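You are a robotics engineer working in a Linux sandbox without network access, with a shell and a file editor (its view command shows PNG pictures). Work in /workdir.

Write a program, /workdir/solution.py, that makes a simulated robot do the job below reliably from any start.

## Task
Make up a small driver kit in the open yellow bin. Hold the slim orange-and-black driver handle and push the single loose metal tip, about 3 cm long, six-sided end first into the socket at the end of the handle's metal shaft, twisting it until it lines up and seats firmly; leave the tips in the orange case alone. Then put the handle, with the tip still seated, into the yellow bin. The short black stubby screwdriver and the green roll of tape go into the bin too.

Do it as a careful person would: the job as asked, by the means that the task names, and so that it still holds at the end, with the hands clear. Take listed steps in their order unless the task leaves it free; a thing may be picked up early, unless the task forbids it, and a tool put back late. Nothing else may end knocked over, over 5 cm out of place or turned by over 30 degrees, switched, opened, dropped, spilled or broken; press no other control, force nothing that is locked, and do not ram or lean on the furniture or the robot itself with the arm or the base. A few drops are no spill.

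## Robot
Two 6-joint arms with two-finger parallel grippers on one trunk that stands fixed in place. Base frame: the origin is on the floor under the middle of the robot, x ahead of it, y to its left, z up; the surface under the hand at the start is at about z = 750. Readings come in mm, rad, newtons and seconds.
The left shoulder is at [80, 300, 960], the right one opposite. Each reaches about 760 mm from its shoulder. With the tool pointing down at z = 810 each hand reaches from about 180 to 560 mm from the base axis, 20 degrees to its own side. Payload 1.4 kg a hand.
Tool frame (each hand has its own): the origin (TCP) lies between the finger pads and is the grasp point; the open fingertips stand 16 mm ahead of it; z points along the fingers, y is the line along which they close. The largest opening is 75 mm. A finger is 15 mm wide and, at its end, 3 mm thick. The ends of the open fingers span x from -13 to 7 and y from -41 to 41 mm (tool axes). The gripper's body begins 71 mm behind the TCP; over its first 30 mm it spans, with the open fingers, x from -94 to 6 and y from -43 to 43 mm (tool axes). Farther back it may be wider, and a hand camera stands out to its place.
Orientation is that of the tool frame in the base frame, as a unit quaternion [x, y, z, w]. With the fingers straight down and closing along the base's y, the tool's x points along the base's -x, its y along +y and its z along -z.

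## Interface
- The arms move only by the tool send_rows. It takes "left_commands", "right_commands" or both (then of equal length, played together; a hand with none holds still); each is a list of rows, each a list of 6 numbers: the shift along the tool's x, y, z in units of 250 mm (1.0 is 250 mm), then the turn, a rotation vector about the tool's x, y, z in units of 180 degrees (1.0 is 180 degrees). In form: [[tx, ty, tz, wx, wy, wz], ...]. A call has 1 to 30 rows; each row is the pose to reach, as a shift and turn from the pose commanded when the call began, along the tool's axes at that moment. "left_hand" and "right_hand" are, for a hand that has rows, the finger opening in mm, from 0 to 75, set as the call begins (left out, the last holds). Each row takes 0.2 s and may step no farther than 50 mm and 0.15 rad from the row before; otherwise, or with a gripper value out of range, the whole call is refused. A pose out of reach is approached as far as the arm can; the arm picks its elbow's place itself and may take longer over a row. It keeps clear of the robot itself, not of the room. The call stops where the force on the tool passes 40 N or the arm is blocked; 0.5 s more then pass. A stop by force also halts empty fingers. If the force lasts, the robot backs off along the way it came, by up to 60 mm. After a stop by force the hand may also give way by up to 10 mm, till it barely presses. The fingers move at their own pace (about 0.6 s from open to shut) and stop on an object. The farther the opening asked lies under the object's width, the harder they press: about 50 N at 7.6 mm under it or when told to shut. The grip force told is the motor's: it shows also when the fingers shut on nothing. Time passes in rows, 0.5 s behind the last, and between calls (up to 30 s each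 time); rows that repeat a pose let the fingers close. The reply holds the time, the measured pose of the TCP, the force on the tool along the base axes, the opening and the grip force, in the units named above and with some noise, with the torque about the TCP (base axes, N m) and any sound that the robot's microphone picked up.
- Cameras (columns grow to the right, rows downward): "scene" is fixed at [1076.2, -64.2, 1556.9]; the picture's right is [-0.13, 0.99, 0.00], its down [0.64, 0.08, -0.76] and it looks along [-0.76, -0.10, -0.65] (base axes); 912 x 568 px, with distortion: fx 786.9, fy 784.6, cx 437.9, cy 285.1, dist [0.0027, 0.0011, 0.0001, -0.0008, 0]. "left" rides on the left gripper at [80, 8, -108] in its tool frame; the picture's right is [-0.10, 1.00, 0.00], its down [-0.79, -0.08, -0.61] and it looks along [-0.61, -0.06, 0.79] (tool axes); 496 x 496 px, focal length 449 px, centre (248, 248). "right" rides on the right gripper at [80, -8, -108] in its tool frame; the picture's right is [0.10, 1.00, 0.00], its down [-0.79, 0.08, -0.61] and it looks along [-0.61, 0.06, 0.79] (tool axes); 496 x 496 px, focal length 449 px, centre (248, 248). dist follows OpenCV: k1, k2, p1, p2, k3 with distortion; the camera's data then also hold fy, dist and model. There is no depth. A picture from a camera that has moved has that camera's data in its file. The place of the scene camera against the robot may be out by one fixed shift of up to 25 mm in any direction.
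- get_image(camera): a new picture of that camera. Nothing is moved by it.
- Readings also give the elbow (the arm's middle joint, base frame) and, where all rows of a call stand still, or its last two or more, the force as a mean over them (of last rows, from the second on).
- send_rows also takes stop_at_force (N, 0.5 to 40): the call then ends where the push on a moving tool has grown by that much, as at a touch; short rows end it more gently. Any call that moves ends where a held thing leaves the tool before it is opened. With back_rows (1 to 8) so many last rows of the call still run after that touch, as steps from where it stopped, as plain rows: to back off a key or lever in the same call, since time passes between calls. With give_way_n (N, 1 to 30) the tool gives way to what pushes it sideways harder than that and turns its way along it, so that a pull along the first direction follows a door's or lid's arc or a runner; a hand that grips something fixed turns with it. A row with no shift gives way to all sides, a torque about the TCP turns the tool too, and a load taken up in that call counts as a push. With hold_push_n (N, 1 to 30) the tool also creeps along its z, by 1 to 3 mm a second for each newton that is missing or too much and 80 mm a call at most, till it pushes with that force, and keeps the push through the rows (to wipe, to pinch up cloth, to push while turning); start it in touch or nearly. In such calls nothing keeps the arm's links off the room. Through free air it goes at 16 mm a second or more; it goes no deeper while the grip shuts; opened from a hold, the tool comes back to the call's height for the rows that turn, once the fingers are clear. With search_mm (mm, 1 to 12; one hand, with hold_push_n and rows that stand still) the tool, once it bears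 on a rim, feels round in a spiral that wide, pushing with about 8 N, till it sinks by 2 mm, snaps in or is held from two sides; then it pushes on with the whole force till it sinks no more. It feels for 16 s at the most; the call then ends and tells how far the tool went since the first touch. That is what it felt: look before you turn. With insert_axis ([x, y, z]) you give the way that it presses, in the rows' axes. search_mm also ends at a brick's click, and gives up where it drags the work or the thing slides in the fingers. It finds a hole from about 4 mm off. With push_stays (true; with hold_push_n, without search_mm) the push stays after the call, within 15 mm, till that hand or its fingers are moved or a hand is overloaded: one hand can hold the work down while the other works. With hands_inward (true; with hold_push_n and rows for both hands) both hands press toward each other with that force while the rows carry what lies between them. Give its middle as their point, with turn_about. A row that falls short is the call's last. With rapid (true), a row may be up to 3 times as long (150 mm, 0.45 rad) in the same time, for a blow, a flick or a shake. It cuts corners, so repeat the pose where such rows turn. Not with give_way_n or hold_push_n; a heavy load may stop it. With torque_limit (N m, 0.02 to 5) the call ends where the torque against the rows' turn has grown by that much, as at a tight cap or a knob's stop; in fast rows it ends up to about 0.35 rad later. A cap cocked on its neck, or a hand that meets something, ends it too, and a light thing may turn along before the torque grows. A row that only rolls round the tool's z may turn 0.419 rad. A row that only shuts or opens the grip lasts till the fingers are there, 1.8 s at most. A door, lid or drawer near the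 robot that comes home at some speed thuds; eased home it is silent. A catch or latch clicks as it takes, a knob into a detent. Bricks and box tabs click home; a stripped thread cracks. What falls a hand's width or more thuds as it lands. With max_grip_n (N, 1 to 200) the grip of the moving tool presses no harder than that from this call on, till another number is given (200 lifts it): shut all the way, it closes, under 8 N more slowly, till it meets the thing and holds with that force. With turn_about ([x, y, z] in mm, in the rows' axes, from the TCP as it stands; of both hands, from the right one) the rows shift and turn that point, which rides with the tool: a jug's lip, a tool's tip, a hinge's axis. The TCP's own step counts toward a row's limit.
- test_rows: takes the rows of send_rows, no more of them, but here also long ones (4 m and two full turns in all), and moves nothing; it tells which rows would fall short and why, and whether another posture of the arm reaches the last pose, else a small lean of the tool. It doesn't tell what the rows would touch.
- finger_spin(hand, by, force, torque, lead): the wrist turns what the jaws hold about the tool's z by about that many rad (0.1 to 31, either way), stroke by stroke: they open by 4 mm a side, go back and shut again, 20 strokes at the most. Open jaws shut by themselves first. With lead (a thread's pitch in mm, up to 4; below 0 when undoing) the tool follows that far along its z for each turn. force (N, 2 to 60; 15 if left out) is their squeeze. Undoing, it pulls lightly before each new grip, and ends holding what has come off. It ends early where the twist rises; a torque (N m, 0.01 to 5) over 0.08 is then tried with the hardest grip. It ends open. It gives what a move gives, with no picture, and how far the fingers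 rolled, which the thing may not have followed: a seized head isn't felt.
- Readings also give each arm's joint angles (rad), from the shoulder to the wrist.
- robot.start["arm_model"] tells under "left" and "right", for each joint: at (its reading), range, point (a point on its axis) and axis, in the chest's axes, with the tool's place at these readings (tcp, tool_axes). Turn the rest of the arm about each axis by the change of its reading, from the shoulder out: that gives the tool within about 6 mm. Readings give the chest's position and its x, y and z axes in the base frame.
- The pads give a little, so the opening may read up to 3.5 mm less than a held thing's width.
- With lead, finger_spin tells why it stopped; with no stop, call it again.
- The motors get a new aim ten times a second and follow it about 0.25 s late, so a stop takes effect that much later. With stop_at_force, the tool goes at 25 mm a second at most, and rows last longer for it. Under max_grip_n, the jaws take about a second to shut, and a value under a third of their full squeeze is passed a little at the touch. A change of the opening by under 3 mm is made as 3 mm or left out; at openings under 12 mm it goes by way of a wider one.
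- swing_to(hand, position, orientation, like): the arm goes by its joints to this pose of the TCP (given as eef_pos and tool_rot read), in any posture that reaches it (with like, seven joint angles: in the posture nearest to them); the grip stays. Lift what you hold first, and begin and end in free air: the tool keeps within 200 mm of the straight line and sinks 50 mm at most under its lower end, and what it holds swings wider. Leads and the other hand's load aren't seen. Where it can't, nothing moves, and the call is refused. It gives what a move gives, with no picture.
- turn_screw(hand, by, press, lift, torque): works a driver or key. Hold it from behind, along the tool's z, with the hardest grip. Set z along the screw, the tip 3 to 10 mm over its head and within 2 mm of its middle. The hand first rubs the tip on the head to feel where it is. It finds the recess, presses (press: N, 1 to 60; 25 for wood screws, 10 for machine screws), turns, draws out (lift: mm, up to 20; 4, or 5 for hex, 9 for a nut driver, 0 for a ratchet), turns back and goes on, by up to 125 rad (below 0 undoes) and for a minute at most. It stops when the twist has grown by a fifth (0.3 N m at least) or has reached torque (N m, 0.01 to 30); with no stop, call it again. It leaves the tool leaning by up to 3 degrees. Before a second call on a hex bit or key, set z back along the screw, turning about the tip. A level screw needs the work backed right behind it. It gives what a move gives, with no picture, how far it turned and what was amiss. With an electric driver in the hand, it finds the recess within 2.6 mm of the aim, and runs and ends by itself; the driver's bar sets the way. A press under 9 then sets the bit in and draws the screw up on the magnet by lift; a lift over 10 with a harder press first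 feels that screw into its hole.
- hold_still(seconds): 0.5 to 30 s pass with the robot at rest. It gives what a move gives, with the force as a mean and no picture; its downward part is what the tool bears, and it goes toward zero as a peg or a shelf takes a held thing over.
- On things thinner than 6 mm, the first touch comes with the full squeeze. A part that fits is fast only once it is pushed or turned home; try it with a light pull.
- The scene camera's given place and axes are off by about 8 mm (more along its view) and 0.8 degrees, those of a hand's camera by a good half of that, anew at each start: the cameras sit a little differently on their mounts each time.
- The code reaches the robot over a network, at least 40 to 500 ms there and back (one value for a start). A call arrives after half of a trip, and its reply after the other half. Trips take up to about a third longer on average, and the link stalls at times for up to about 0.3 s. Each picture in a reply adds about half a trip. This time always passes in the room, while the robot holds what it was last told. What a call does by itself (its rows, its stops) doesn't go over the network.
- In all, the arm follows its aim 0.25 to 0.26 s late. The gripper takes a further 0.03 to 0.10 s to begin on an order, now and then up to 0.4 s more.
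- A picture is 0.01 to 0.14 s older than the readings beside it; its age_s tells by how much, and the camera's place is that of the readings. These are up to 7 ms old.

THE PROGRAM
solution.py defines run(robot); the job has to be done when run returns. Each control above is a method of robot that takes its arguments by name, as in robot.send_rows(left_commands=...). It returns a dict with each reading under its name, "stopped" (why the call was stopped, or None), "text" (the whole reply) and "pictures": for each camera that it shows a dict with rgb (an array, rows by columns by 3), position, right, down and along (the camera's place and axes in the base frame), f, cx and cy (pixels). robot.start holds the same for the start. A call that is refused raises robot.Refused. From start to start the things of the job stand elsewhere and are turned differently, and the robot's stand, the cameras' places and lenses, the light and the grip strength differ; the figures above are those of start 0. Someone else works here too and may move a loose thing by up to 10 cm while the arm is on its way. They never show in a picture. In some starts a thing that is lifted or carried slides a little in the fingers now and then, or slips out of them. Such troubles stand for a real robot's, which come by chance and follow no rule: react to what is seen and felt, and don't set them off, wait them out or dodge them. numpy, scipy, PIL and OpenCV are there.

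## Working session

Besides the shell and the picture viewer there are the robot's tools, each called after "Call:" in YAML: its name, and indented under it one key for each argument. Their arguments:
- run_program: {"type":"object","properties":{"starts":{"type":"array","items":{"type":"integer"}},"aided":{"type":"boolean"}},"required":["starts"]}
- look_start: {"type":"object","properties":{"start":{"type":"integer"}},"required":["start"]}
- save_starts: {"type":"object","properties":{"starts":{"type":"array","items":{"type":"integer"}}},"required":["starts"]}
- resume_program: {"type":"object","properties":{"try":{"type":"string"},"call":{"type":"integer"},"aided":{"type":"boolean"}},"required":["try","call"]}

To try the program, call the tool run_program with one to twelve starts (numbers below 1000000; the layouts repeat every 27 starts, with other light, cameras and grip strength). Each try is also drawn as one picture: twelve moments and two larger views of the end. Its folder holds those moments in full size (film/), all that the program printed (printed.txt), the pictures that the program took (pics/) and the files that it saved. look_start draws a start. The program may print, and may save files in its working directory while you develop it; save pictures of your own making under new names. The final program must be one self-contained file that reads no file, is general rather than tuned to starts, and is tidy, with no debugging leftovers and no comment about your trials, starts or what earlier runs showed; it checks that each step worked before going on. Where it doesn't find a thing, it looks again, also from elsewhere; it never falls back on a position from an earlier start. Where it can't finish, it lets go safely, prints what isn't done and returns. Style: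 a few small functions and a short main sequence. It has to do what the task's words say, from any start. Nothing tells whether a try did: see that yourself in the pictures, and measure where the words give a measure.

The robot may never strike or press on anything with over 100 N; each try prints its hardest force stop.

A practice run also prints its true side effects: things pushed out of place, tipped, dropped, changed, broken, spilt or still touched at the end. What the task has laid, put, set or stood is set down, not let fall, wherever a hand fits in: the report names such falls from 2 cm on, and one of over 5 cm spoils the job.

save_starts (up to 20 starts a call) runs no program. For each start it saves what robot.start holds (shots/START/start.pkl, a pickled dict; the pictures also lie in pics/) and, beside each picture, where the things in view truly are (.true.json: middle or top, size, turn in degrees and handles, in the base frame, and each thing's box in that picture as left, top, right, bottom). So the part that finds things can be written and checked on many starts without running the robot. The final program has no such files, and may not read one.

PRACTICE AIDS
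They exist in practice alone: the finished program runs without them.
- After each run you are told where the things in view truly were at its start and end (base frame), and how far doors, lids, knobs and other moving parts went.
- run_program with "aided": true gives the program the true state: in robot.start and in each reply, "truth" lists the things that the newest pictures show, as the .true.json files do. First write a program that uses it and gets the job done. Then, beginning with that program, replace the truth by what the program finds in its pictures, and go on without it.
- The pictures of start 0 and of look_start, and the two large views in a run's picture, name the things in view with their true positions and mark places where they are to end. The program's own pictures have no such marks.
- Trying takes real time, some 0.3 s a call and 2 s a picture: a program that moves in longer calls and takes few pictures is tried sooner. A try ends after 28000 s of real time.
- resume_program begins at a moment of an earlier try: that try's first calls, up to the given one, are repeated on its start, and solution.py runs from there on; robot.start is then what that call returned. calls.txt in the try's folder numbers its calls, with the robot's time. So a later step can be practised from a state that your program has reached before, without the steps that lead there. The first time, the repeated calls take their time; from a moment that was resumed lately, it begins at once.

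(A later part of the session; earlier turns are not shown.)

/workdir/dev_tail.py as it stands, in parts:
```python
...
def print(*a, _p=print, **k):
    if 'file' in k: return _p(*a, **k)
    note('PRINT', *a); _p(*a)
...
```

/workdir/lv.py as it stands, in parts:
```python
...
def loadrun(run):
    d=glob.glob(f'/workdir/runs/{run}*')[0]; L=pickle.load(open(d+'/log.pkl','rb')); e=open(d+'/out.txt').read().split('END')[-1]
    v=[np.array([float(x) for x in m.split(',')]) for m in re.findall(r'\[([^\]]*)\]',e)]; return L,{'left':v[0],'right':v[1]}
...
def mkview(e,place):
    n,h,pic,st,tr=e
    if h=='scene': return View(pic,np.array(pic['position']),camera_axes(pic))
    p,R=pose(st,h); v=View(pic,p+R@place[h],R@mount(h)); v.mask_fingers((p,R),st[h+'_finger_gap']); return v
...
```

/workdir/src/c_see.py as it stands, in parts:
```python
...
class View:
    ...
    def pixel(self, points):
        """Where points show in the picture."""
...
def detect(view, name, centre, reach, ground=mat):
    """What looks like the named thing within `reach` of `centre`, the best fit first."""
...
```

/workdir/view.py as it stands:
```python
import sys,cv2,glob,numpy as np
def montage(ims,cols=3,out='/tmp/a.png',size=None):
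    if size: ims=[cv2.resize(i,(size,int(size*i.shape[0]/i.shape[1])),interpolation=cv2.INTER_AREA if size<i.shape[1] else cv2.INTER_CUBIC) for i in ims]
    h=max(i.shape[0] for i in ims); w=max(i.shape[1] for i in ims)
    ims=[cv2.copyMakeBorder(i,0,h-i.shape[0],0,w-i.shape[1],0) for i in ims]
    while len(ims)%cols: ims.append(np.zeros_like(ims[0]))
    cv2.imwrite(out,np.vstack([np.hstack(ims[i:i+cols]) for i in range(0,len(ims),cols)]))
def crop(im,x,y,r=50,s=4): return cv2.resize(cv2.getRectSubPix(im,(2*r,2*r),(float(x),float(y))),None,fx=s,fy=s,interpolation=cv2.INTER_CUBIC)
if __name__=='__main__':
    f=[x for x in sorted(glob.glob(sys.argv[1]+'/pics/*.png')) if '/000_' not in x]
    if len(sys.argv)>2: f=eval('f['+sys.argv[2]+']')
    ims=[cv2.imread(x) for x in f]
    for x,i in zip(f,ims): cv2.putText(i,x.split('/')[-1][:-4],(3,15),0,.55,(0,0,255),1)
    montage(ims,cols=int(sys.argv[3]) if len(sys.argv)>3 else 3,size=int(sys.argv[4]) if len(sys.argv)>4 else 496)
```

```bash
cd /workdir; cat src/f_grip.py
```

```text
# ---------------------------------------------------------------- handling things

LOW, HIGH = 835, 945  # heights of the TCP that clear the things on the mat, and the bin
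DISCORD = 28  # by how much the two arms may differ on one place
HAND_BODY = np.array([(x, side * y, z) for side in (-1, 0, 1) for x, y, z in (
    (0, 41, 16), (7, 55, -25), (-25, 55, -25), (7, 68, -68), (-45, 68, -68), (-94, 68, -68), (-94, 43, -101),
    (50, 10, -108), (100, 15, -98), (-100, 45, -166), (0, 45, -166), (-44, 45, -240))])  # in the tool's frame
WIDTH = {"tip": 4, "handle": 18, "stubby": 35, "tape": 16}  # where the fingers take it
SQUEEZE = {"tip": 200, "handle": 200, "stubby": 35, "tape": 25}
SURE = {"tip": 0.7, "handle": 0.6, "stubby": 0.62, "tape": 0.7}  # the score from which a fit is believed


@dataclass
class Grip:
    """How a hand takes a thing: its heading against the thing's, its pitch, the TCP's place ahead of and
    beside the thing's centre, and a skew that the closing fingers take out."""
    turn: float
    pitch: float
    ahead: float
    beside: float = 0
    skew: float = 0

    def pose(self, thing):
        yaw = thing.yaw + self.turn
        p = thing.centre + rz(np.radians(yaw)) @ [self.ahead, self.beside, 0]
        return np.append(p[:2], TABLE + 15), down(yaw + self.skew, self.pitch)


def wall_grips(pitches):
    """Grips on the tape's wall, with one finger in its hole."""
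    return [Grip(turn, pitch, -pitch / 5, beside)
            for turn, pitch, beside in product(range(0, 360, 30), pitches, (-24, 24))]


def any_grips(name):
    """Grips that serve to move a thing, whichever way it then points."""
    pitches = (20, 0, -20, -35, -45)
    if name == "tape":
        return wall_grips(pitches)
    return [Grip(turn, pitch, -pitch / 5, 0, skew) for turn, pitch, skew in product((0, 180), pitches, (0, -25, 25))]


class Mover:
    """Moves the hands about the table, clear of the bin and of each other, and keeps track of what they hold."""

    def __init__(self, robot):
        self.arms = Arms(robot)
        self.eyes = Eyes(robot, self.arms)
        self.held = {}  # hand: the thing's name and the grip
        self.last_seen = {}  # name: the thing where it was last seen or let go
        self.bin = None

    def free_hands(self):
        return [hand for hand in SIDE if hand not in self.held]

    def check_hold(self, hand):
        """Raise Failed unless the fingers stand as wide as the thing that they should hold."""
        if hand in self.held:
            name, _ = self.held[hand]
            if not 0.55 * WIDTH[name] < self.arms.gap(hand) < WIDTH[name] + 4:
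                self.release(hand)
                raise Failed(f"the {hand} hand does not hold the {name}")

    def release(self, hand):
        """Open the fingers, and note where the thing should lie."""
        (name, grip), (p, R) = self.held.pop(hand), self.arms.pose(hand)
        self.last_seen[name] = Thing(name, np.append(p[:2], TABLE), bearing(R[:, 0]) - grip.turn, 1.0)
        self.arms.set_gap(hand, min(max(WIDTH[name], self.arms.gap(hand)) + 12, 75))

    def bin_distance(self, pose):
        return self.bin.distance(pose[0] + HAND_BODY @ pose[1].T).min() if self.bin else 0

    def comfort(self, hand, pose, margin=0):
        """From 1 for a pose well within reach and clear of the bin down to 0 for one that cannot be taken."""
        value = min(slack(hand, pose) / 0.3, 1) - 0.25
        if value > 0:
            beyond = pose[0] + 25 * UP + margin * heading(bearing(pose[0] - base(hand))), pose[1]
            value = min(value, slack(hand, beyond) / 0.2 - 0.1, self.bin_distance(pose) / 50 - 0.2)
        return max(value, 0) / 0.75

    def route(self, hand, goal):
        """Joint stations up, across and down to a pose, as low as the bin allows; None if there is no way."""
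        start = forward(hand, self.arms.aim(hand))
        for height in (LOW, HIGH):
            up, back = ([inverse(hand, p) for p in column(hand, pose, height)] for pose in (start, goal))
            across = [forward(hand, q) for q in waypoints(hand, [up[-1], back[-1]])]
            if height == HIGH or all(self.bin_distance(pose) > 30 and pose[0][2] > LOW - 20 for pose in across):
                if self.arms.allows(hand, up + back[::-1]):
                    return up + back[::-1]

    def travel(self, hand, goal, gap=None):
        """Go to a pose over the top of what is on the table."""
        stations = self.route(hand, goal)
        if not stations:
            raise Failed(f"the {hand} arm has no way to {goal[0].round()}")
        self.arms.move(hand, stations, gap)
        self.check_hold(hand)

    def lift(self, hand, pose, height=LOW):
        self.arms.move(hand, [inverse(hand, p) for p in column(hand, pose, height)])
        self.check_hold(hand)

    def stand_clear(self, hand, point):
        """Take a hand away from a point at which the other is to work. With a load it stays low over the mat."""
        p, R = self.arms.pose(hand)
        if np.linalg.norm((p - point)[:2]) > 300 and (point[1] - p[1]) * SIDE[hand] < -250:
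            return
        if hand in self.held:
            places = FLOOR[::3, ::3].reshape(-1, 3)
            places = places[((point[1] - places[:, 1]) * SIDE[hand] < -310) & (self.eyes.room(places) > 20)]
            for place in sorted(places, key=lambda place: np.linalg.norm(place - p))[:60]:
                pose = np.append(place[:2], LOW), down(bearing(base(hand) - place), self.held[hand][1].pitch)
                if self.comfort(hand, pose) > 0.5 and self.route(hand, pose):
                    return self.travel(hand, pose)
        self.park(hand)

    def park(self, hand):
        out = 30 * SIDE[hand]
        self.travel(hand, (base(hand) + 280 * heading(out) + 15 * UP, down(out + 180)))


class Finder(Mover):
    """Looks for the bin and for the things of the job."""

    def look_at(self, hand, point, height=HIGH, swing=0):
        """A view of a point on the table from a free hand, or None if the hand cannot get there."""
        yaw = bearing(base(hand) - point) + swing
        for pitch in (10, 0, -10, -20, -30, -40):
            R = down(yaw, pitch)
            eye, sight = R @ self.eyes.given[hand], R @ [-0.55, 0, 1]
            p = point - eye + sight * (height + eye[2] - point[2]) / sight[2]
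            out = (p - base(hand)) * [1, 1, 0]
            pose = p + unit(out) * max(0, 240 - np.linalg.norm(out)), R
            if slack(hand, pose) > 0.1 and (height >= HIGH or self.bin_distance(pose) > 45):
                self.stand_clear(OTHER[hand], p)
                if self.route(hand, pose):
                    self.travel(hand, pose, 75)
                    view = self.eyes.view(hand)
                    self.eyes.chart(view, point, 220)
                    return view

    def sweep(self):
        """Views of the whole table within reach, from the hands and past them from the scene camera."""
        yield self.eyes.view("scene")
        rings = (180, 60), (500, 0), (330, 0)  # how far from an arm's base, and how far the hand is swung round
        for (radius, swing), inward, hand in product(rings, (45, -65, 20, -5, -35), self.free_hands()):
            point = (base(hand) + radius * heading(-inward * SIDE[hand])) * [1, 1, 0] + TABLE * UP
            view = self.look_at(hand, point, HIGH, swing * SIDE[hand])
            if view:
                yield from (view, self.eyes.view("scene"))

    def find_bin(self):
        """Spot the bin from anywhere, then fit it from close by."""
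        for view in self.sweep():
            guess, match = spot_bin(view)
            if match > 0.15:
                with suppress(Failed):
                    return self.look_at_bin(guess)
        raise Failed("the bin was not found")

    def look_at_bin(self, guess):
        """Fit the bin from above its back wall, and return that view."""
        for _ in range(3):
            pose = column("right", (guess.point(15, 0, 0), down(guess.yaw + 180, -10)), 975)[-1]
            self.stand_clear("left", pose[0])
            self.travel("right", pose, None if "right" in self.held else 75)
            view = self.eyes.view("right")
            found, match = fit_bin(view, guess, self.arms.pose("right")[0])
            if match < 0.6:
                found, match = spot_bin(view)
            elif np.linalg.norm(found.centre - guess.centre) < 45 and abs(found.yaw - guess.yaw) < 15:
                self.bin = found
                return view
            if match < 0.2:
                break
            guess = found
        raise Failed("the bin is not where it seemed to be")

    def candidates(self, view, name, centre, reach):
        """What looks like the thing, within reach of an arm and outside the bin."""
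        return [thing for thing in detect(view, name, centre, reach) if not self.bin.covers(thing.centre)
                and min(np.linalg.norm((thing.centre - base(hand))[:2]) for hand in SIDE) < 680]

    def guesses(self, name):
        """Places where a thing may lie: where it was last, then whatever a sweep turns up."""
        if name in self.last_seen:
            yield self.last_seen[name]
        tried = []
        for view in self.sweep():
            for thing in self.candidates(view, name, FLOOR.mean((0, 1)), 520):
                to_beat = [old.score + 0.1 for old in tried if np.linalg.norm(old.centre - thing.centre) < 25]
                if thing.score > max(to_beat, default=0.6 * SURE[name]):
                    tried.append(thing)
                    yield thing

    def examine(self, guess):
        """Look at a guess from high up and then from close by. Returns the thing if it is there."""
        hand = min(self.free_hands(), key=lambda hand: np.linalg.norm(guess.centre - base(hand)))
        thing, sure = None, SURE[guess.name]
        for swing in (0, 60 * SIDE[hand], -60 * SIDE[hand]):
            view = self.look_at(hand, guess.centre, HIGH, swing)
            found = view and self.candidates(view, guess.name, guess.centre, 160)
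            if found and found[0].score > 0.6 * sure:
                guess = found[0]
                thing = guess if guess.score > sure else thing
                view = guess.score > 0.8 * sure and self.look_at(hand, guess.centre, LOW, swing)
                if view:
                    view.trust = 0.75
                    closer = self.candidates(view, guess.name, guess.centre, 130)
                    if closer and closer[0].score > sure:
                        return closer[0]
                elif thing:
                    break
            elif guess.score < sure:
                break
        return thing

    def find(self, name):
        """The first guess that stands a closer look."""
        for guess in self.guesses(name):
            thing = self.examine(guess)
            if thing:
                self.last_seen[name] = thing
                return thing
        raise Failed(f"the {name} was not found")

    def in_bin(self, name):
        """Whether a thing was let go at the bin and shows in it."""
        if name not in self.last_seen or self.bin.distance(self.last_seen[name].centre) > 40:
            return False
        found = detect(self.look_at_bin(self.bin), name, self.bin.centre, 140, yellow)
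        return any(self.bin.distance(thing.centre) < 15 and thing.score > 0.7 * SURE[name] for thing in found)


class Bench(Finder):
    """Takes the things and sets them down."""

    def __init__(self, robot):
        super().__init__(robot)
        self.taken = {}  # name: the thing where it was last picked up
        self.bad_places, self.meetings = [], []  # where laying down failed, and where the hands have met
        self.setbacks, self.stowed = 0, set()

    def choose_grip(self, thing, hand, grips):
        """The best of these grips that a hand can take on a thing, or None."""
        radius = np.linalg.norm((thing.centre - base(hand))[:2])
        natural = np.interp(radius, [200, 320, 480, 620], [20, 0, 0, -30])
        rated = []
        for grip in grips:
            p, R = pose = grip.pose(thing)
            comfort = self.comfort(hand, pose)
            if comfort > 0:
                outer_finger = p + rz(np.radians(thing.yaw + grip.turn)) @ [0, 1.8 * grip.beside, 0]
                room = min(self.eyes.room([outer_finger])[0], 30) if grip.beside else 0
                rated.append((comfort + room / 25 - abs(grip.pitch - natural) / 50 - abs(grip.skew) / 40, grip))
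        for _, grip in sorted(rated, key=lambda pair: -pair[0])[:12]:
            self.stand_clear(OTHER[hand], thing.centre)
            if self.route(hand, raised(grip.pose(thing), -8)):
                return grip

    def choose_place(self, name, hand, grip, taker=None, grips=()):
        """Where a hand can lay a thing on bare mat near where it lay, for `taker` to take with one of `grips`."""
        for thing in [*self.last_seen.values(), *self.bad_places]:
            self.eyes.mark(thing, False)
        places = FLOOR[::3, ::3].reshape(-1, 3) + SHAPES[name].height * UP
        for arm in (hand, taker or hand):
            places = places[abs(np.linalg.norm((places - base(arm))[:, :2], axis=1) - 410) < 150]
        things = [Thing(name, place, yaw) for place in places for yaw in range(0, 360, 20)]
        rooms = self.eyes.room([thing.spine() for thing in things]).min(1) - SHAPES[name].radius
        rated = [(min(room, 60) / 30 - np.linalg.norm(thing.centre - self.taken[name].centre) / 300, thing)
                 for room, thing in zip(rooms, things) if room > 20]
        best, top = None, -np.inf
        for space, thing in sorted(rated, key=lambda pair: -pair[0]):
            comfort = space + 1 > top and self.comfort(hand, grip.pose(thing))
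            if taker and comfort > max(top - space, 0):
                comfort = min(comfort, max(self.comfort(taker, g.pose(thing), DISCORD) for g in grips if not g.skew))
            if comfort > max(top - space, 0.15):
                best, top = thing, space + comfort
        if not best and taker:
            raise Failed(f"there is no room to hand the {name} over")
        return best or self.taken[name]

    def sight(self, hand, thing):
        """The thing again, as a hand right over it sees it. The larger things show by their size how high they lie."""
        view, name = self.eyes.view(hand), thing.name
        view.trust = 0.9
        rises, yaws = (0,) if name == "tip" else (-6, 0, 6, 12, 18), thing.yaw + np.arange(-15, 16, 6)
        fits = [refine(view, match(view, name, thing.centre + rise * UP, 46, 2, yaws)) for rise in rises]
        seen = best_first(fits)[0]
        if seen.score < 0.45:
            raise Failed(f"the {name} does not lie as it did")
        rise = np.average(rises, weights=[(fit.score / seen.score) ** 12 for fit in fits]) + 2.5
        ray = (seen.centre - view.origin) / (seen.centre - view.origin)[2]
        centre = seen.centre + ray * (thing.centre[2] + rise - seen.centre[2]) - rise * UP
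        turn = (seen.yaw - thing.yaw + 90) % 180 - 90
        return Thing(name, centre, thing.yaw + turn * (name != "tape"), seen.score, rise, ray - UP)

    def sight_tip(self, hand, tip, table_error):
        """The tip again, placed by its six-sided end, from a hand that stands on the mat round it."""
        view, end = self.eyes.view(hand), tip.centre + 14 * heading(tip.yaw)
        view.origin[2] -= table_error
        seen, score = find_tip_end(view, end, -heading(tip.yaw), 9)
        if score < 0.5:
            raise Failed("the tip does not lie between the fingers")
        return replace(tip, centre=tip.centre + (seen - end) * [1, 1, 0])

    def settle(self, hand, thing, grip):
        """Set the open fingers on the mat round a thing, till they are in place. Returns the thing as last seen."""
        seen, table_error = thing, 0
        for _ in range(6):
            goal = raised(grip.pose(thing), table_error)
            self.arms.touch(hand, goal)
            p = self.arms.pose(hand)[0]
            table_error = p[2] - TABLE - 15
            if table_error > max(seen.rise, 2) + 11:
                raise Failed(f"the fingers came down on top of something at the {thing.name}")
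            self.arms.learn(hand, inverse(hand, (np.append(goal[0][:2], p[2]), goal[1])), 0.8)
            if thing.name == "tip":
                thing = self.sight_tip(hand, thing, table_error)
            else:
                thing = replace(seen, centre=seen.centre + seen.slant * (table_error - 2 - seen.rise))
            ahead, beside, _ = (p - grip.pose(thing)[0]) @ rz(np.radians(thing.yaw + grip.turn))
            exact = thing.name == "tip" and grip.ahead
            if abs(ahead) < (0.9 if exact else 3.5) and abs(beside) < 3.5 and abs(p[2] - goal[0][2]) < 1.5:
                break
        return thing

    def approach(self, hand, thing, grip):
        """Bring the open fingers over a thing. Returns it as seen from there."""
        height = max(2 * SHAPES[thing.name].height + 10, 24)
        self.travel(hand, raised(grip.pose(thing), height), WIDTH[thing.name] + 18)
        for _ in range(3):
            self.arms.hover(hand, raised(grip.pose(thing), height))
            before, thing = thing, self.sight(hand, thing)
            steady = np.linalg.norm(thing.centre - before.centre) < 7 and abs(thing.yaw - before.yaw) < 8
            if steady or slack(hand, grip.pose(thing)) < 0:
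                break
        return thing

    def pick(self, hand, thing, grip):
        """Take a thing that the hand stands over, and lift it."""
        name, arms = thing.name, self.arms
        if name == "tip" and grip.skew:  # a first pinch turns it square to the fingers
            thing = self.settle(hand, thing, replace(grip, ahead=0))
            arms.set_gap(hand, 0)
            arms.set_gap(hand, WIDTH[name] + 18)
            thing, grip = replace(thing, yaw=thing.yaw + grip.skew), replace(grip, skew=0)
        self.taken[name] = self.settle(hand, thing, grip)
        self.held[hand] = name, replace(grip, skew=0)
        arms.set_gap(hand, 0, SQUEEZE[name])
        self.check_hold(hand)
        self.eyes.mark(self.last_seen.pop(name), True)
        self.lift(hand, raised(arms.pose(hand), 10))

    def put(self, hand, pose, leeway):
        """Set the held thing down and let go, if it comes to rest and does so less than `leeway` too high."""
        self.travel(hand, raised(pose, 20))
        rests = self.arms.touch(hand, pose, -9)
        self.check_hold(hand)
        too_high = self.arms.pose(hand)[0][2] - pose[0][2]
        if (rests or too_high > 0) and too_high < leeway:
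            self.arms.follow(hand, [inverse(hand, raised(pose, too_high))])
            self.release(hand)
        self.lift(hand, raised(pose, max(too_high, 0) + 10))
        return hand not in self.held

    def lay_down(self, hand, taker=None, grips=()):
        """Lay the held thing on the mat, where the other hand has looked if it is free."""
        name, grip = self.held[hand]
        for leeway in (14, 14, 25, 40):
            place = self.choose_place(name, hand, grip, taker, grips)
            if OTHER[hand] in self.free_hands():
                self.look_at(OTHER[hand], place.centre)
                place = self.choose_place(name, hand, grip, taker, grips)
            self.stand_clear(OTHER[hand], place.centre)
            if self.route(hand, raised(grip.pose(place), -8)) and self.put(hand, grip.pose(place), leeway):
                return
            self.bad_places.append(place)
        raise Failed(f"the {name} could not be laid down")

    def fetch(self, name, hand, grips):
        """Get a thing into a hand with one of these grips, laying it down in between where needed."""
        for _ in range(3):
            for holder, (held, grip) in list(self.held.items()):
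                if held == name and holder == hand and grip in grips:
                    return
                if held == name or holder == hand:
                    self.lay_down(holder, *((hand, grips) if held == name else ()))
            thing = self.find(name)
            helpers = sorted(self.free_hands(), key=lambda free: np.linalg.norm(thing.centre - base(free)))
            for taker, choice in [(hand, grips)] + [(helper, any_grips(name)) for helper in helpers]:
                grip = self.choose_grip(thing, taker, choice)
                if grip:
                    thing = self.approach(taker, thing, grip)
                    if slack(taker, grip.pose(thing)) > 0.04:
                        self.pick(taker, thing, grip)
                        break
            else:
                raise Failed(f"the {name} cannot be reached")
        raise Failed(f"the {name} could not be brought into the {hand} hand")

    def recover(self):
        """After a setback, see what the hands still hold and raise them."""
        for hand in SIDE:
            with suppress(Failed):
                self.check_hold(hand)
            with suppress(Failed):
                self.lift(hand, raised(self.arms.pose(hand), 5))
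                self.arms.align(hand)

    def clear_hands(self):
        """Lay down whatever is held, and take both hands out of the way."""
        for hand in 2 * list(SIDE):
            with suppress(Failed):
                if hand in self.held:
                    self.lay_down(hand)
                self.park(hand)
```

```bash
cd /workdir; cat lv.py; ls runs/071_start238 | head; ls runs/071_start238/pics | wc -l; cat runs/071_start238/printed.txt | tail; sed -n 1,400p src/c_see.py
```

```text
import sys,glob,pickle,re; sys.path.insert(0,'/workdir')
from view import *
for f in sorted(glob.glob('/workdir/src/*.py')): exec(open(f).read())
np.set_printoptions(precision=1,suppress=True,linewidth=200)
def loadrun(run):
    d=glob.glob(f'/workdir/runs/{run}*')[0]; L=pickle.load(open(d+'/log.pkl','rb')); e=open(d+'/out.txt').read().split('END')[-1]
    v=[np.array([float(x) for x in m.split(',')]) for m in re.findall(r'\[([^\]]*)\]',e)]; return L,{'left':v[0],'right':v[1]}
def mount(h):
    s=SIDE[h]; a=unit([-.6095,-.06*s,.7905]); r=unit(np.cross(a,[0,0,1.])); r=r*np.sign(r[1]); return np.c_[r,np.cross(a,r),a]
def pose(st,h): return np.array(st[h+'_eef_pos']),Rotation.from_quat(st[h+'_tool_rot']).as_matrix()
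def mkview(e,place):
    n,h,pic,st,tr=e
    if h=='scene': return View(pic,np.array(pic['position']),camera_axes(pic))
    p,R=pose(st,h); v=View(pic,p+R@place[h],R@mount(h)); v.mask_fingers((p,R),st[h+'_finger_gap']); return v
if __name__=='__main__':
    L,place=loadrun(sys.argv[1]); a,b=int(sys.argv[2]),int(sys.argv[3]); ims=[]; mode=sys.argv[4] if len(sys.argv)>4 else ''
    for e in L:
        if a<=e[0]<=b and e[1]!='geo':
            im=np.ascontiguousarray(e[2]['rgb'][...,::-1])
            if 'm' in mode: im[cv2.Canny((mkview(e,place).open*255).astype(np.uint8),50,100)>0]=(255,255,0)
            if 'z' in mode: im=crop(im,245,130,110,2)
            cv2.putText(im,f'{e[0]} {e[1]}',(3,18),0,.6,(0,0,255),2); ims.append(im)
    c=min(len(ims),5 if len(ims)>8 else 4); montage(ims,c,size=min(496,1600//c))
calls.txt
film
film.png
log.pkl
out.txt
pics
printed.txt
solution.py
688
Setback: the stubby was not found.
Setback: the stubby was not found.
Setback: the stubby was not found.
Setback: the stubby was not found.
Not done: the stubby is not in the bin.

# ---------------------------------------------------------------- pictures

class View:
    """A picture with its camera. Colours are scaled so that the pale mat is white, and its shadows grey."""

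    def __init__(self, picture, origin, axes):
        self.origin, self.axes = origin, axes
        self.focal = np.array([picture["f"], picture.get("fy", picture["f"])])
        self.centre = np.array([picture["cx"], picture["cy"]]) - 0.5
        self.dist = picture.get("dist", np.zeros(5))
        rgb = picture["rgb"].astype(np.float32)
        top = rgb.max(2)
        pale = rgb.min(2) > 0.68 * top
        pale &= top >= np.percentile(top[pale], 70)
        image = rgb / np.median(rgb[pale], 0)
        grey = ramp(light(image), 0.2, 0.3) * ramp(np.ptp(image, axis=2) / (light(image) + 0.05), 0.3, 0.15)
        grey *= ramp(abs(image @ np.float32([1, -2, 1])) / (light(image) + 0.05), 0.14, 0.07)
        cast = cv2.GaussianBlur(image * grey[..., None], (0, 0), 7) + 0.02
        self.image = image * (cast[..., :1] / cast[..., 2:]) ** np.float32([-0.5, 0, 0.5])
        self.exposure, self.open = rgb[..., 1], np.ones(top.shape, np.float32)
        self.trust = 0.5  # how well a part of a thing is taken to fit where it is out of sight

    def mask_fingers(self, pose, gap):
        """Mark where the camera's own gripper hides the room."""
        p, R = pose
        rows, columns = np.indices(self.open.shape)
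        flat = (np.stack([columns, rows], -1) - self.centre) / self.focal
        eye, ray = (self.origin - p) @ R, np.dstack([flat, self.open]) @ self.axes.T @ R
        step = (eye[0] - 9) / np.maximum(-ray[..., 0], 1e-3)
        y, z = eye[1] + ray[..., 1] * step, eye[2] + ray[..., 2] * step
        y_far = abs(eye[1] + ray[..., 1] * step * (1.2 + (16 - z) / 100))
        beside = abs(y) > gap / 2 + 8 + (16 - z) / 2.5
        self.open *= (z > 19) | ((z > -66) & ((y_far < gap / 2) | beside))

    def tint_glints(self):
        """Colour as brass the narrow white patches next to brass, which are facets that mirror a lamp."""
        narrow = cv2.morphologyEx(self.exposure, cv2.MORPH_TOPHAT, np.ones((21, 21))) > 12
        self.image[narrow & (self.exposure > 245) & (blurred(clean_brass(self.image), 5) > 0.03)] = 1.1, 1.02, 0.82
        return self

    def pixel(self, points):
        """Where points show in the picture."""
        u = ((points - self.origin) @ self.axes).astype(np.float32)
        x, y = np.moveaxis(np.clip(u[..., :2] / np.maximum(u[..., 2:], 1), -1.3, 1.3), -1, 0)
        k1, k2, p1, p2, k3 = self.dist
        r = x * x + y * y
        bent = [x * k + 2 * p1 * x * y + p2 * (r + 2 * x * x), y * k + 2 * p2 * x * y + p1 * (r + 2 * y * y)]
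        return (np.stack(bent, -1) * self.focal + self.centre).astype(np.float32)

    def sample(self, points):
        return cv2.remap(self.image, self.pixel(points), None, cv2.INTER_LINEAR)

    def rate(self, colour, points, hidden):
        """How well a table of points shows a colour, from 0 to 1; `hidden` for those out of sight."""
        pixels = self.pixel(points)
        seen = cv2.remap(self.open, pixels, None, cv2.INTER_NEAREST)
        return np.where(seen, colour(cv2.remap(self.image, pixels, None, cv2.INTER_LINEAR)), hidden)

    def strip(self, start, along, across, s, t):
        """The colours on a flat patch, at distances s along and t across from a point."""
        return self.sample(start + s[:, None, None] * along + t[None, :, None] * across)

    def frame(self, point, axis):
        """For a rod through a point: the direction across it in the picture, and that toward the camera."""
        across = unit(np.cross(axis, point - self.origin))
        return across, np.cross(axis, across)


# ---------------------------------------------------------------- colours, each rated from 0 to 1

def light(c):
    return (c[..., 0] + c[..., 1] + c[..., 2]) / 3


def warmth(c):
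    return (c[..., 0] - c[..., 2]) / (c[..., 0] + c[..., 2] + 0.1)


def hue(c):
    return (c[..., 1] - c[..., 2]) / np.maximum(c[..., 0] - c[..., 2], 0.02)


def orange(c):
    return ramp(warmth(c), 0.22, 0.38) * ramp(hue(c), 0.75, 0.65) * ramp(c[..., 0], 0.3, 0.45)


def yellow(c):
    return ramp(warmth(c), 0.1, 0.22) * ramp(hue(c), 0.6, 0.7)


def brass(c):
    return ramp(warmth(c), 0.02, 0.11) * ramp(warmth(c), 0.6, 0.45) * ramp(hue(c), 0.35, 0.55)


def clean_brass(c):
    """Brass as against wood, and against what is orange or yellow."""
    return ramp(warmth(c), 0.02, 0.11) * ramp(warmth(c), 0.5, 0.35) * ramp(hue(c), 0.48, 0.6)


def bright_brass(c):
    return brass(c) * ramp(light(c), 0.17, 0.32)


def green(c):
    return ramp((c[..., 1] - np.maximum(c[..., 0], c[..., 2])) / (c[..., 1] + 0.05), 0.06, 0.15)


def black(c):
    return ramp(light(c), 0.6, 0.42) * ramp(abs(c[..., 0] - c[..., 1]) / (light(c) + 0.1), 0.16, 0.08)


def contrast(c):
    """For points in pairs, inside and outside of a black body."""
    inside, outside = c[:, ::2], c[:, 1::2]
    brighter = ramp(light(outside) / (light(inside) + 0.02), 1.05, 1.5)
    return np.repeat(np.maximum(brighter, black(inside) - black(outside)), 2, axis=1)


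def mat(c):
    return ramp(light(c), 0.3, 0.5) * ramp(abs(warmth(c)), 0.16, 0.06) * (1 - green(c))


def other_than(colour):
    return lambda c: 1 - colour(c)


# ---------------------------------------------------------------- finding things on the table

def band(start, end, radius):
    """Points on the near side of a cylinder, as (along, across, toward the camera)."""
    return np.array([(s, radius * t, radius * np.sqrt(1 - t * t))
                     for s in np.linspace(start, end, 8) for t in (-0.85, -0.45, 0, 0.45, 0.85)])


def flanks(colour, start, end, offset):
    """The ground on either side of a rod."""
    return [(colour, np.array([(s, side * (offset + k), 0) for s in np.linspace(start, end, 8) for k in (0, 2)]))
            for side in (-1, 1)]


def outlines(start, end, radius, depth=1):
    """The two edges of a dark rod."""
    return [(contrast, np.array([(s, side * t, 0) for s in np.linspace(start, end, 6) for k in (2.5, 4.5)
                                 for t in (depth * (radius - k), radius + k)])) for side in (-1, 1)]


def rim(end, radius, degrees):
    """The outline of a dark rod's flat end; a fourth coordinate runs across the rod toward that outline."""
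    out = np.sign(end)
    return contrast, np.array([(end + out * k, (radius + k) * np.sin(a), 0, out * (radius + k) * np.cos(a))
                               for a in np.radians(degrees) for k in (-2.5, 2.5, -4.5, 4.5)])


def ring(height, radii, start=0, end=360):
    """Points on circles round an upright axis."""
    return np.array([(height, *(r * heading(a))[:2]) for r in radii for a in np.arange(start, end, 15)])


@dataclass
class Shape:
    """A turned body: its radius, its ends along its axis, the height of its middle over the table, and
    the colours that groups of points show. The first colour is the one that catches the eye."""
    radius: float
    ends: tuple
    height: float
    marks: list


SHAPES = {  # the axis points to the tip's six-sided end, the handle's socket, the stubby's blade
    "tip": Shape(2.2, (-14, 14), 2, [
        (bright_brass, band(-2, 13, 2)), (brass, band(-13, -4, 1)), (mat, ring(0, (20, 26, 32))[:, [1, 2, 0]]),
        *flanks(other_than(brass), -2, 14, 3), *flanks(other_than(brass), -14, -4, 2.3),
        (other_than(brass), band(15, 17, 2)), (other_than(brass), band(-17, -15, 1))]),
    "handle": Shape(9, (-52, 68), 9, [
        (orange, band(-2.5, 15, 8.4)), (orange, band(23, 37, 3.7)), (black, band(-39, -4.5, 9.1)),
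        (other_than(orange), band(40.5, 49, 4.8)), *flanks(other_than(orange), 24, 50, 5), *outlines(-37, -6, 9.1)]),
    "stubby": Shape(17.5, (-20, 70), 17, [
        (black, band(-15, 15, 16)), (black, band(20, 29, 11)), *outlines(-13, 10, 17),
        rim(-19, 15, range(-60, 61, 20)), rim(31, 12, (-75, -55, -35, 35, 55, 75)), *outlines(44, 68, 2, 0),
        (contrast, np.array([(s, t, 0) for t in (-1, 0, 1) for s in (63, 77, 66, 83)]))]),
    "tape": Shape(31, (0, 0), 9.5, [
        (green, ring(9.5, (23, 26, 30))), (other_than(green), ring(9.5, (12, 19.5))),
        (other_than(green), np.r_[ring(9.5, (33,), 180), ring(-9.5, (33,), 0, 180)])]),
}


@dataclass
class Thing:
    """A thing as it lies on the table, and how well the picture fits that."""
    name: str
    centre: np.ndarray
    yaw: float
    score: float = 0.0
    rise: float = 0.0  # by how much the table is taken to be higher than an arm reads it
    slant: np.ndarray = 0  # by how much the thing lies elsewhere for each mm more of that

    def spine(self):
        return self.centre + np.linspace(*SHAPES[self.name].ends, 8)[:, None] * heading(self.yaw)


def grid(reach, step):
    """Level offsets up to `reach` either way, as a table."""
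    steps = np.arange(-int(reach / step), int(reach / step) + 1) * step
    return np.stack(np.meshgrid(steps, steps, [0], indexing="ij"), -1)[:, :, 0]


def blurred(table, sigma):
    return cv2.GaussianBlur(table.astype(np.float32), (0, 0), sigma, borderType=cv2.BORDER_CONSTANT)


def best_first(things):
    return sorted(things, key=lambda thing: -thing.score)


def match(view, name, centre, reach, step, yaws):
    """The best fit of a thing's shape within `reach` of `centre`."""
    axes = [UP if name == "tape" else heading(yaw) for yaw in yaws]
    frames = np.array([[axis, *view.frame(centre, axis)] for axis in axes])
    frames = np.concatenate([frames, frames[:, 2:] * np.sign(frames[:, :1] @ (centre - view.origin))[..., None]], 1)
    centres = centre + grid(reach, step).reshape(-1, 3)
    score = 1.0
    for k, (colour, marks) in enumerate(SHAPES[name].marks):
        points = (centres[:, None, None] + marks @ frames[:, :marks.shape[1]]).reshape(-1, len(marks), 3)
        score = score * np.sqrt(0.02 + 0.98 * view.rate(colour, points, view.trust if k else 0.1).mean(1))
    best = score >= 0.995 * score.max()
    place, turn = np.divmod(np.flatnonzero(best)[best.sum() // 2], len(yaws))
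    return Thing(name, centres[place], yaws[turn] % 360, score.max())


def refine(view, thing):
    """A closer fit near a rough one."""
    for step, turn in ((1.0, 3), (0.4, 1)):
        yaws = thing.yaw + turn * np.arange(-3, 4)
        yaws = {"tape": [0], "tip": [*yaws, *yaws + 180]}.get(thing.name, yaws)
        thing = match(view, thing.name, thing.centre, 4 * step, step, yaws)
    return thing


def detect(view, name, centre, reach, ground=mat):
    """What looks like the named thing within `reach` of `centre`, the best fit first."""
    shape = SHAPES[name]
    step = min(3.0, shape.radius / 2.2)
    points = np.array([centre[0], centre[1], TABLE + shape.height]) + grid(reach, step)
    colour, around = view.rate(shape.marks[0][0], points, 0), max(2.3 * shape.radius, 10) / step
    blob = blurred(colour, shape.radius / step)
    peaks = (blob == ndimage.maximum_filter(blob, int(30 / step))) & (blob > 0.02)
    blob = np.maximum(blob - 1.6 * blurred(colour, around), blob / 20)  # a lone spot counts for more
    blob *= blurred(view.rate(ground, points, 0.8), around) ** 2
    yaws = np.arange(0, 1 if name == "tape" else 360, 5)
    found = [match(view, name, point, 6 * step + 2, max(step, 1.5), yaws[::2])
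             for point in points[peaks][np.argsort(-blob[peaks])[:7]]]
    found = [match(view, name, thing.centre, 4 * step + 2, max(0.7 * step, 1), yaws)
             for thing in best_first(found)[:4]]
    return best_first(refine(view, thing) for thing in best_first(found)[:2])


def find_end(view, point, axis, colour, radius, length, reach):
    """The end of a coloured rod that runs along `axis` from near `point`, and how clearly it shows."""
    across, _ = view.frame(point, axis)
    s, t = np.arange(-reach - 4, reach + length, 0.2), np.arange(-reach - radius - 2, reach + radius + 2, 0.2)
    strip = colour(view.strip(point, axis, across, s, t)).astype(np.float32)
    s, t = np.meshgrid(np.arange(-4, length, 0.2), np.arange(-radius - 2, radius + 2, 0.2), indexing="ij")
    rod, front, sides = (s > 0) & (abs(t) < radius), (s < 0) & (abs(t) < radius), (s > 0) & (abs(t) > radius)
    kernel = rod / rod.sum() - front / front.sum() / 2 - sides / sides.sum() / 2
    score = cv2.matchTemplate(strip, kernel.astype(np.float32), cv2.TM_CCORR)
    i, j = np.unravel_index(score.argmax(), score.shape)
    return point + axis * (0.2 * i - reach) + across * (0.2 * j - reach), score[i, j]


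def find_tip_end(view, end, axis, reach):
    """The middle of the tip's six-sided end, whose face shows, and how clearly."""
    rim = 2 * view.frame(end, axis)[1]
    seen, score = find_end(view, end - rim, axis, brass, 2.1, 8, reach)
    return seen + rim, score


FLOOR = np.array([330, 50, TABLE]) + grid(600, 10)  # the table's plane, as far as the arms reach
```

```bash
cd /workdir; cat > /tmp/h1.py <<'E'
from lv import *
L,place=loadrun('071_start238')
P=np.array([73,477,767.])
ims=[]
for e in L:
    if e[1]=='geo' or not 280<e[0]<560: continue
    v=mkview(e,place)
    u=(P-v.origin)@v.axes
    if u[2]<=0: continue
    px=v.pixel(P[None,None])[0,0]
    H,W=v.open.shape
    if 0<px[0]<W and 0<px[1]<H:
        if e[1]=='scene' and len([1 for i in ims if i[0]=='s'])>2: continue
        im=np.ascontiguousarray(e[2]['rgb'][...,::-1]); cv2.circle(im,tuple(int(x) for x in px),30,(0,0,255),1)
        cv2.putText(im,f'{e[0]} {e[1]}',(3,18),0,.6,(0,0,255),2)
        ims.append((e[1][0],im)); print(e[0],e[1],px,v.open[int(px[1]),int(px[0])], detect(v,'stubby',P,80)[:1])
montage([cv2.resize(i[1],(496,496)) for i in ims[:8]],4,size=400)
E
PYTHONPATH=$PYTHONPATH:. python /tmp/h1.py | cut -c1-220
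```

```text
296 scene [605.9 212.7] 1.0 [Thing(name='stubby', centre=array([108.3, 475.2, 767. ]), yaw=np.int64(321), score=np.float32(0.032362062), rise=0.0, slant=0)]
304 scene [605.9 212.7] 1.0 [Thing(name='stubby', centre=array([108.3, 475.2, 767. ]), yaw=np.int64(321), score=np.float32(0.027351227), rise=0.0, slant=0)]
313 scene [605.9 212.7] 1.0 [Thing(name='stubby', centre=array([108.3, 475.2, 767. ]), yaw=np.int64(321), score=np.float32(0.032193717), rise=0.0, slant=0)]
317 left [430.6 197.1] 0.0 [Thing(name='stubby', centre=array([122.2, 427.8, 767. ]), yaw=np.int64(92), score=np.float32(0.08212954), rise=0.0, slant=0)]
500 left [430.7 196.1] 0.0 [Thing(name='stubby', centre=array([121.8, 428.5, 767. ]), yaw=np.int64(92), score=np.float32(0.08867819), rise=0.0, slant=0)]
```

View /tmp/a.png

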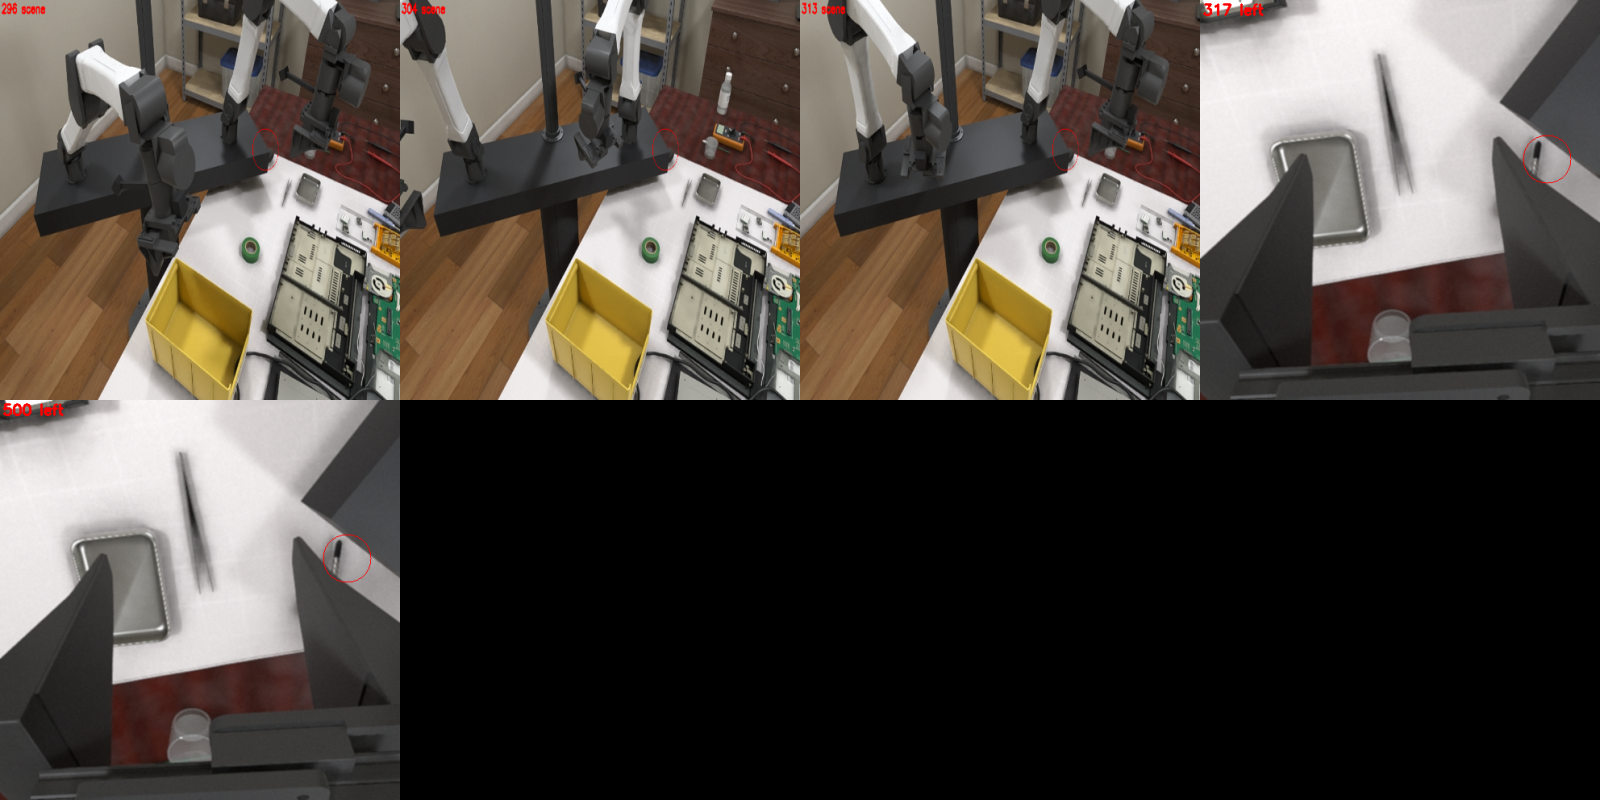

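```bash
cd /workdir; cat src/a_head.py src/b_arm.py
```

```text
"""Seat the loose tip in the driver handle, then put handle, stubby driver and tape into the bin.

The left hand holds the handle and the right one the tip; each hand's camera watches the other hand's part
while they are joined. The right hand then fills the bin. What it cannot take as needed is first laid down anew.
The job itself stands at the end of the file.

Lengths are in mm and forces in N. A pose is a pair (position, rotation matrix) in the base frame.
"""
import re
from contextlib import suppress
from dataclasses import dataclass, replace
from itertools import product

import cv2
import numpy as np
from scipy import ndimage, optimize, stats
from scipy.spatial.transform import Rotation

TABLE = 750.0
UP = np.array([0.0, 0.0, 1.0])
SIDE = {"left": 1, "right": -1}
OTHER = {"left": "right", "right": "left"}


class Failed(Exception):
    """A step did not work out."""


def unit(v):
    return np.asarray(v, float) / np.linalg.norm(v)


def ramp(v, zero, one):
    return np.clip((v - zero) / (one - zero), 0, 1)


def heading(degrees):
    return np.array([np.cos(np.radians(degrees)), np.sin(np.radians(degrees)), 0.0])


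def bearing(v):
    return np.degrees(np.arctan2(v[1], v[0]))


def rx(a):
    return np.array([[1, 0, 0], [0, np.cos(a), -np.sin(a)], [0, np.sin(a), np.cos(a)]])


def ry(a):
    return np.array([[np.cos(a), 0, np.sin(a)], [0, 1, 0], [-np.sin(a), 0, np.cos(a)]])


def rz(a):
    return np.array([[np.cos(a), -np.sin(a), 0], [np.sin(a), np.cos(a), 0], [0, 0, 1]])


def turned(degrees):
    """Rotation matrix of a rotation vector in degrees."""
    return Rotation.from_rotvec(np.radians(degrees)).as_matrix()


def compose(pose, inner):
    return pose[0] + pose[1] @ inner[0], pose[1] @ inner[1]


def invert(pose):
    return -pose[0] @ pose[1], pose[1].T


def raised(pose, height):
    return pose[0] + height * UP, pose[1]


def down(yaw, pitch=0, roll=0):
    """Fingers down, tool x heading `yaw`; then rolled about that heading and pitched about tool y."""
    return rz(np.radians(yaw)) @ rx(np.pi + np.radians(roll)) @ ry(np.radians(pitch))


# ---------------------------------------------------------------- the arms

UPPER_ARM, FOREARM, FOREARM_BEND, WRIST = 264.0, 252.2, 0.240, 74.2
TCP_OFFSET = np.array([43.95, 0, 166.08])
LOWEST = np.array([-2.58, -1.536, FOREARM_BEND + 0.35, -1.536, -1.536, -2.059])
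HIGHEST = np.array([2.58, 2.059, 3.054, 1.536, 1.536, 2.059])
STIFFNESS = np.array([80, 80, 80, 10, 10, 10]) * 1000.0  # N mm per rad
STICTION = np.array([0.004, 0.014, 0.005, 0.007, 0.008, 0.008])  # rad
FROM_ABOVE = np.array([0, -0.03, -0.02, 0.045, 0, 0])  # a change of the joints that raises the hand


def base(hand):
    return np.array([60, 300 * SIDE[hand], 960.0])


def chain(hand, q):
    """A point on each joint's axis, these axes, and the tool's orientation."""
    turret = rz(q[0])
    shoulder = base(hand) + 20 * turret[:, 0]
    elbow = shoulder + UPPER_ARM * (turret @ ry(q[1]))[:, 2]
    knuckle = elbow + FOREARM * (turret @ ry(q[1] + q[2] - FOREARM_BEND))[:, 2]
    link = turret @ ry(q[1] + q[2] + q[3])
    wrist, R = knuckle + WRIST * link[:, 2], link @ rx(q[4]) @ rz(q[5])
    return [base(hand), shoulder, elbow, knuckle, wrist, wrist], [UP, *3 * [turret[:, 1]], link[:, 0], R[:, 2]], R


def forward(hand, q):
    """The tool's pose at joint angles q."""
    points, _, R = chain(hand, q)
    return points[-1] + R @ TCP_OFFSET, R


def inverse(hand, pose):
    """The joint angles for a pose, with the elbow up."""
    wrist = pose[0] - pose[1] @ TCP_OFFSET - base(hand)
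    turret = np.arctan2(wrist[1], wrist[0])
    M = rz(-turret) @ pose[1]
    pitch = np.arctan2(M[0, 2], M[2, 2]) % (2 * np.pi)
    r, z = np.hypot(*wrist[:2]) - 20 - WRIST * np.sin(pitch), wrist[2] - WRIST * np.cos(pitch)
    bend = np.arccos(np.clip((r * r + z * z - UPPER_ARM ** 2 - FOREARM ** 2) / (2 * UPPER_ARM * FOREARM), -1, 1))
    shoulder = np.arctan2(r, z) - np.arctan2(FOREARM * np.sin(bend), UPPER_ARM + FOREARM * np.cos(bend))
    elbow = bend + FOREARM_BEND
    sway, roll = -np.arcsin(M[1, 2]), np.arctan2(M[1, 0], M[1, 1])
    return np.array([turret, shoulder, elbow, pitch - shoulder - elbow, sway, roll])


def slack(hand, pose, joints=slice(6)):
    """How far the joints stay from their limits at a pose, in rad; below zero out of reach."""
    q = inverse(hand, pose)
    return np.minimum(q - LOWEST, HIGHEST - q)[joints].min()


def lean(hand, q, point, force):
    """How far the soft joints must be sent past q to press with a force at a point."""
    points, axes, _ = chain(hand, q)
    return np.cross(axes, point - np.array(points)) @ force / STIFFNESS


def leaned_out(hand, pose, degrees):
    """The pose with the fingers swung away from the arm's base."""
    return pose[0], turned(unit(np.cross(pose[0] - base(hand), UP)) * degrees) @ pose[1]


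def column(hand, pose, top):
    """Poses straight up from a pose to a height, leaning out where the arm could not reach otherwise."""
    poses, degrees = [pose], 0
    for z in np.linspace(pose[0][2], top, int(np.ceil(max(top - pose[0][2], 0) / 30)) + 1)[1:]:
        upright = np.append(pose[0][:2], z), pose[1]
        while degrees < min(z - pose[0][2], 120) / 2 and slack(hand, leaned_out(hand, upright, degrees), [2, 3]) < 0.08:
            degrees += 2
        poses.append(leaned_out(hand, upright, degrees))
    return poses


def waypoints(hand, stations):
    """Joint positions from the first station through the others, close enough together to be rows."""
    path = []
    for a, b in zip(stations, stations[1:]):
        (p, R), (p1, R1) = forward(hand, a), forward(hand, b)
        turn = Rotation.from_matrix(R.T @ R1).magnitude()
        rows = max(np.linalg.norm(p1 - p) / 35, turn / 0.11, abs(b - a).max() / 0.09, abs(b - a)[:3].max() / 0.065)
        path += list(np.linspace(a, b, int(rows) + 2)[1:])
    return path


class Arms:
    """Moves the arms by their joints, and learns by how much these trail their commands."""

    def __init__(self, robot):
        self.robot, self.state = robot, robot.start
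        self.latched = False  # whether the tip is fast in the socket
        self.command = {hand: self.joints(hand) for hand in SIDE}
        self.trail = {hand: np.zeros(6) for hand in SIDE}

    def pose(self, hand):
        return np.array(self.state[f"{hand}_eef_pos"]), Rotation.from_quat(self.state[f"{hand}_tool_rot"]).as_matrix()

    def joints(self, hand):
        return inverse(hand, self.pose(hand))

    def aim(self, hand):
        """Where the joints are meant to stand."""
        return self.command[hand] - self.trail[hand]

    def gap(self, hand):
        return self.state[f"{hand}_finger_gap"]

    def listen(self, reply):
        """The tip snaps as it seats, and pops as it comes out."""
        for sound in re.findall("snap|pop", str(reply.get("heard"))):
            self.latched = sound == "snap"
        return reply

    def sent(self, hand, q):
        """The command that brings the joints to q."""
        now = self.command[hand]
        return np.clip(q + self.trail[hand], np.minimum(LOWEST + 0.02, now), np.maximum(HIGHEST - 0.02, now))

    def rows(self, hand, path):
        """The rows for a path of joint positions, as an argument of send_rows."""
        p0, R0 = forward(hand, self.command[hand])
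        rows, last = [], np.zeros(3)
        for q in path:
            p, R = forward(hand, self.sent(hand, q))
            turn = Rotation.from_matrix(R0.T @ R).as_rotvec() / np.pi
            last = turn - 2 * unit(turn) if np.linalg.norm(turn - last) > 1 else turn
            rows.append([*(p - p0) @ R0 / 250, *last])
        return {f"{hand}_commands": np.array(rows).tolist()}

    def allows(self, hand, stations):
        """Whether the arm can pass these joint positions without meeting the robot itself."""
        path = waypoints(hand, [self.aim(hand), *stations])
        path = path[::-(len(path) // 30 + 1)][::-1]
        with suppress(self.robot.Refused):
            return "fall short" not in self.robot.test_rows(**self.rows(hand, path))["text"]

    def send(self, paths, **options):
        """Play one call's rows; raises Failed where the call is cut short."""
        for hand, path in paths.items():
            options.update(self.rows(hand, path))
        try:
            self.state = self.robot.send_rows(**options)
        except self.robot.Refused as refusal:
            raise Failed(f"a move was refused: {refusal}")
        self.listen(self.state)
        stop = self.state["stopped"] or ("out of reach" in self.state["text"] and "out of reach")
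        for hand, path in paths.items():
            self.command[hand] = self.joints(hand) if stop else self.sent(hand, path[-1])
        if stop:
            raise Failed(f"a move was cut short: {stop}")

    def together(self, goals, rows, **options):
        """Move both arms at once, straight to their joint goals."""
        self.send({hand: np.linspace(self.aim(hand), goal, rows + 1)[1:] for hand, goal in goals.items()}, **options)

    def align(self, hand):
        """Command the present pose outright, after a call that ended at an unknown one."""
        p, R = forward(hand, self.command[hand])
        with suppress(self.robot.Refused):
            self.state = self.robot.swing_to(hand=hand, position=p.tolist(), like=self.state[f"{hand}_joint angles"],
                                             orientation=Rotation.from_matrix(R).as_quat().tolist())

    def follow(self, hand, stations, gap=None, **options):
        """Move an arm through joint stations."""
        path = waypoints(hand, [self.aim(hand), *stations])
        if gap is not None:
            options[f"{hand}_hand"] = gap
        for start in range(0, len(path), 20):
            self.send({hand: path[start:start + 20]}, **options)

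    def learn(self, hand, wanted, gain=1.0):
        """Allow in later commands for what the joints now lack of the wanted position."""
        self.trail[hand] = np.clip(self.trail[hand] + gain * (wanted - self.joints(hand)), -0.08, 0.08)

    def move(self, hand, stations, gap=None):
        """Move through free air."""
        self.follow(hand, stations, gap)
        self.learn(hand, stations[-1], 0.7)

    def ease(self, hand, goal, away, *onward):
        """Come to `goal` from the side of `away`, every joint far enough to take up its friction."""
        back = np.where(away - goal < -0.004, -1, 1) * np.maximum(abs(away - goal), 3 * STICTION)
        self.follow(hand, [goal + k * back for k in (1, 1, 0.8, 0.6, 0.4, 0.2, 0)] + list(onward))

    def hover(self, hand, pose):
        q = inverse(hand, pose)
        self.ease(hand, q, q + FROM_ABOVE)
        self.learn(hand, q)

    def touch(self, hand, pose, enough=1.5):
        """Press lightly down at a pose, and a little harder while the hand sinks and is more than `enough` too high.
        Returns whether something stopped it."""
        q, near = inverse(hand, pose), inverse(hand, raised(pose, 6))
        self.ease(hand, near, near + FROM_ABOVE, near, q, q + lean(hand, q, pose[0], -2 * UP))
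        before = np.inf
        for force in (3.2, 4.4, 5.6, 6.8):
            short = self.pose(hand)[0][2] - pose[0][2]
            if short < enough or before - short < 1:
                return short >= enough
            before = short
            self.follow(hand, [q + lean(hand, q, pose[0], -force * UP)])

    def set_gap(self, hand, gap, squeeze=200):
        self.follow(hand, 5 * [self.aim(hand)], gap, max_grip_n=squeeze)
```

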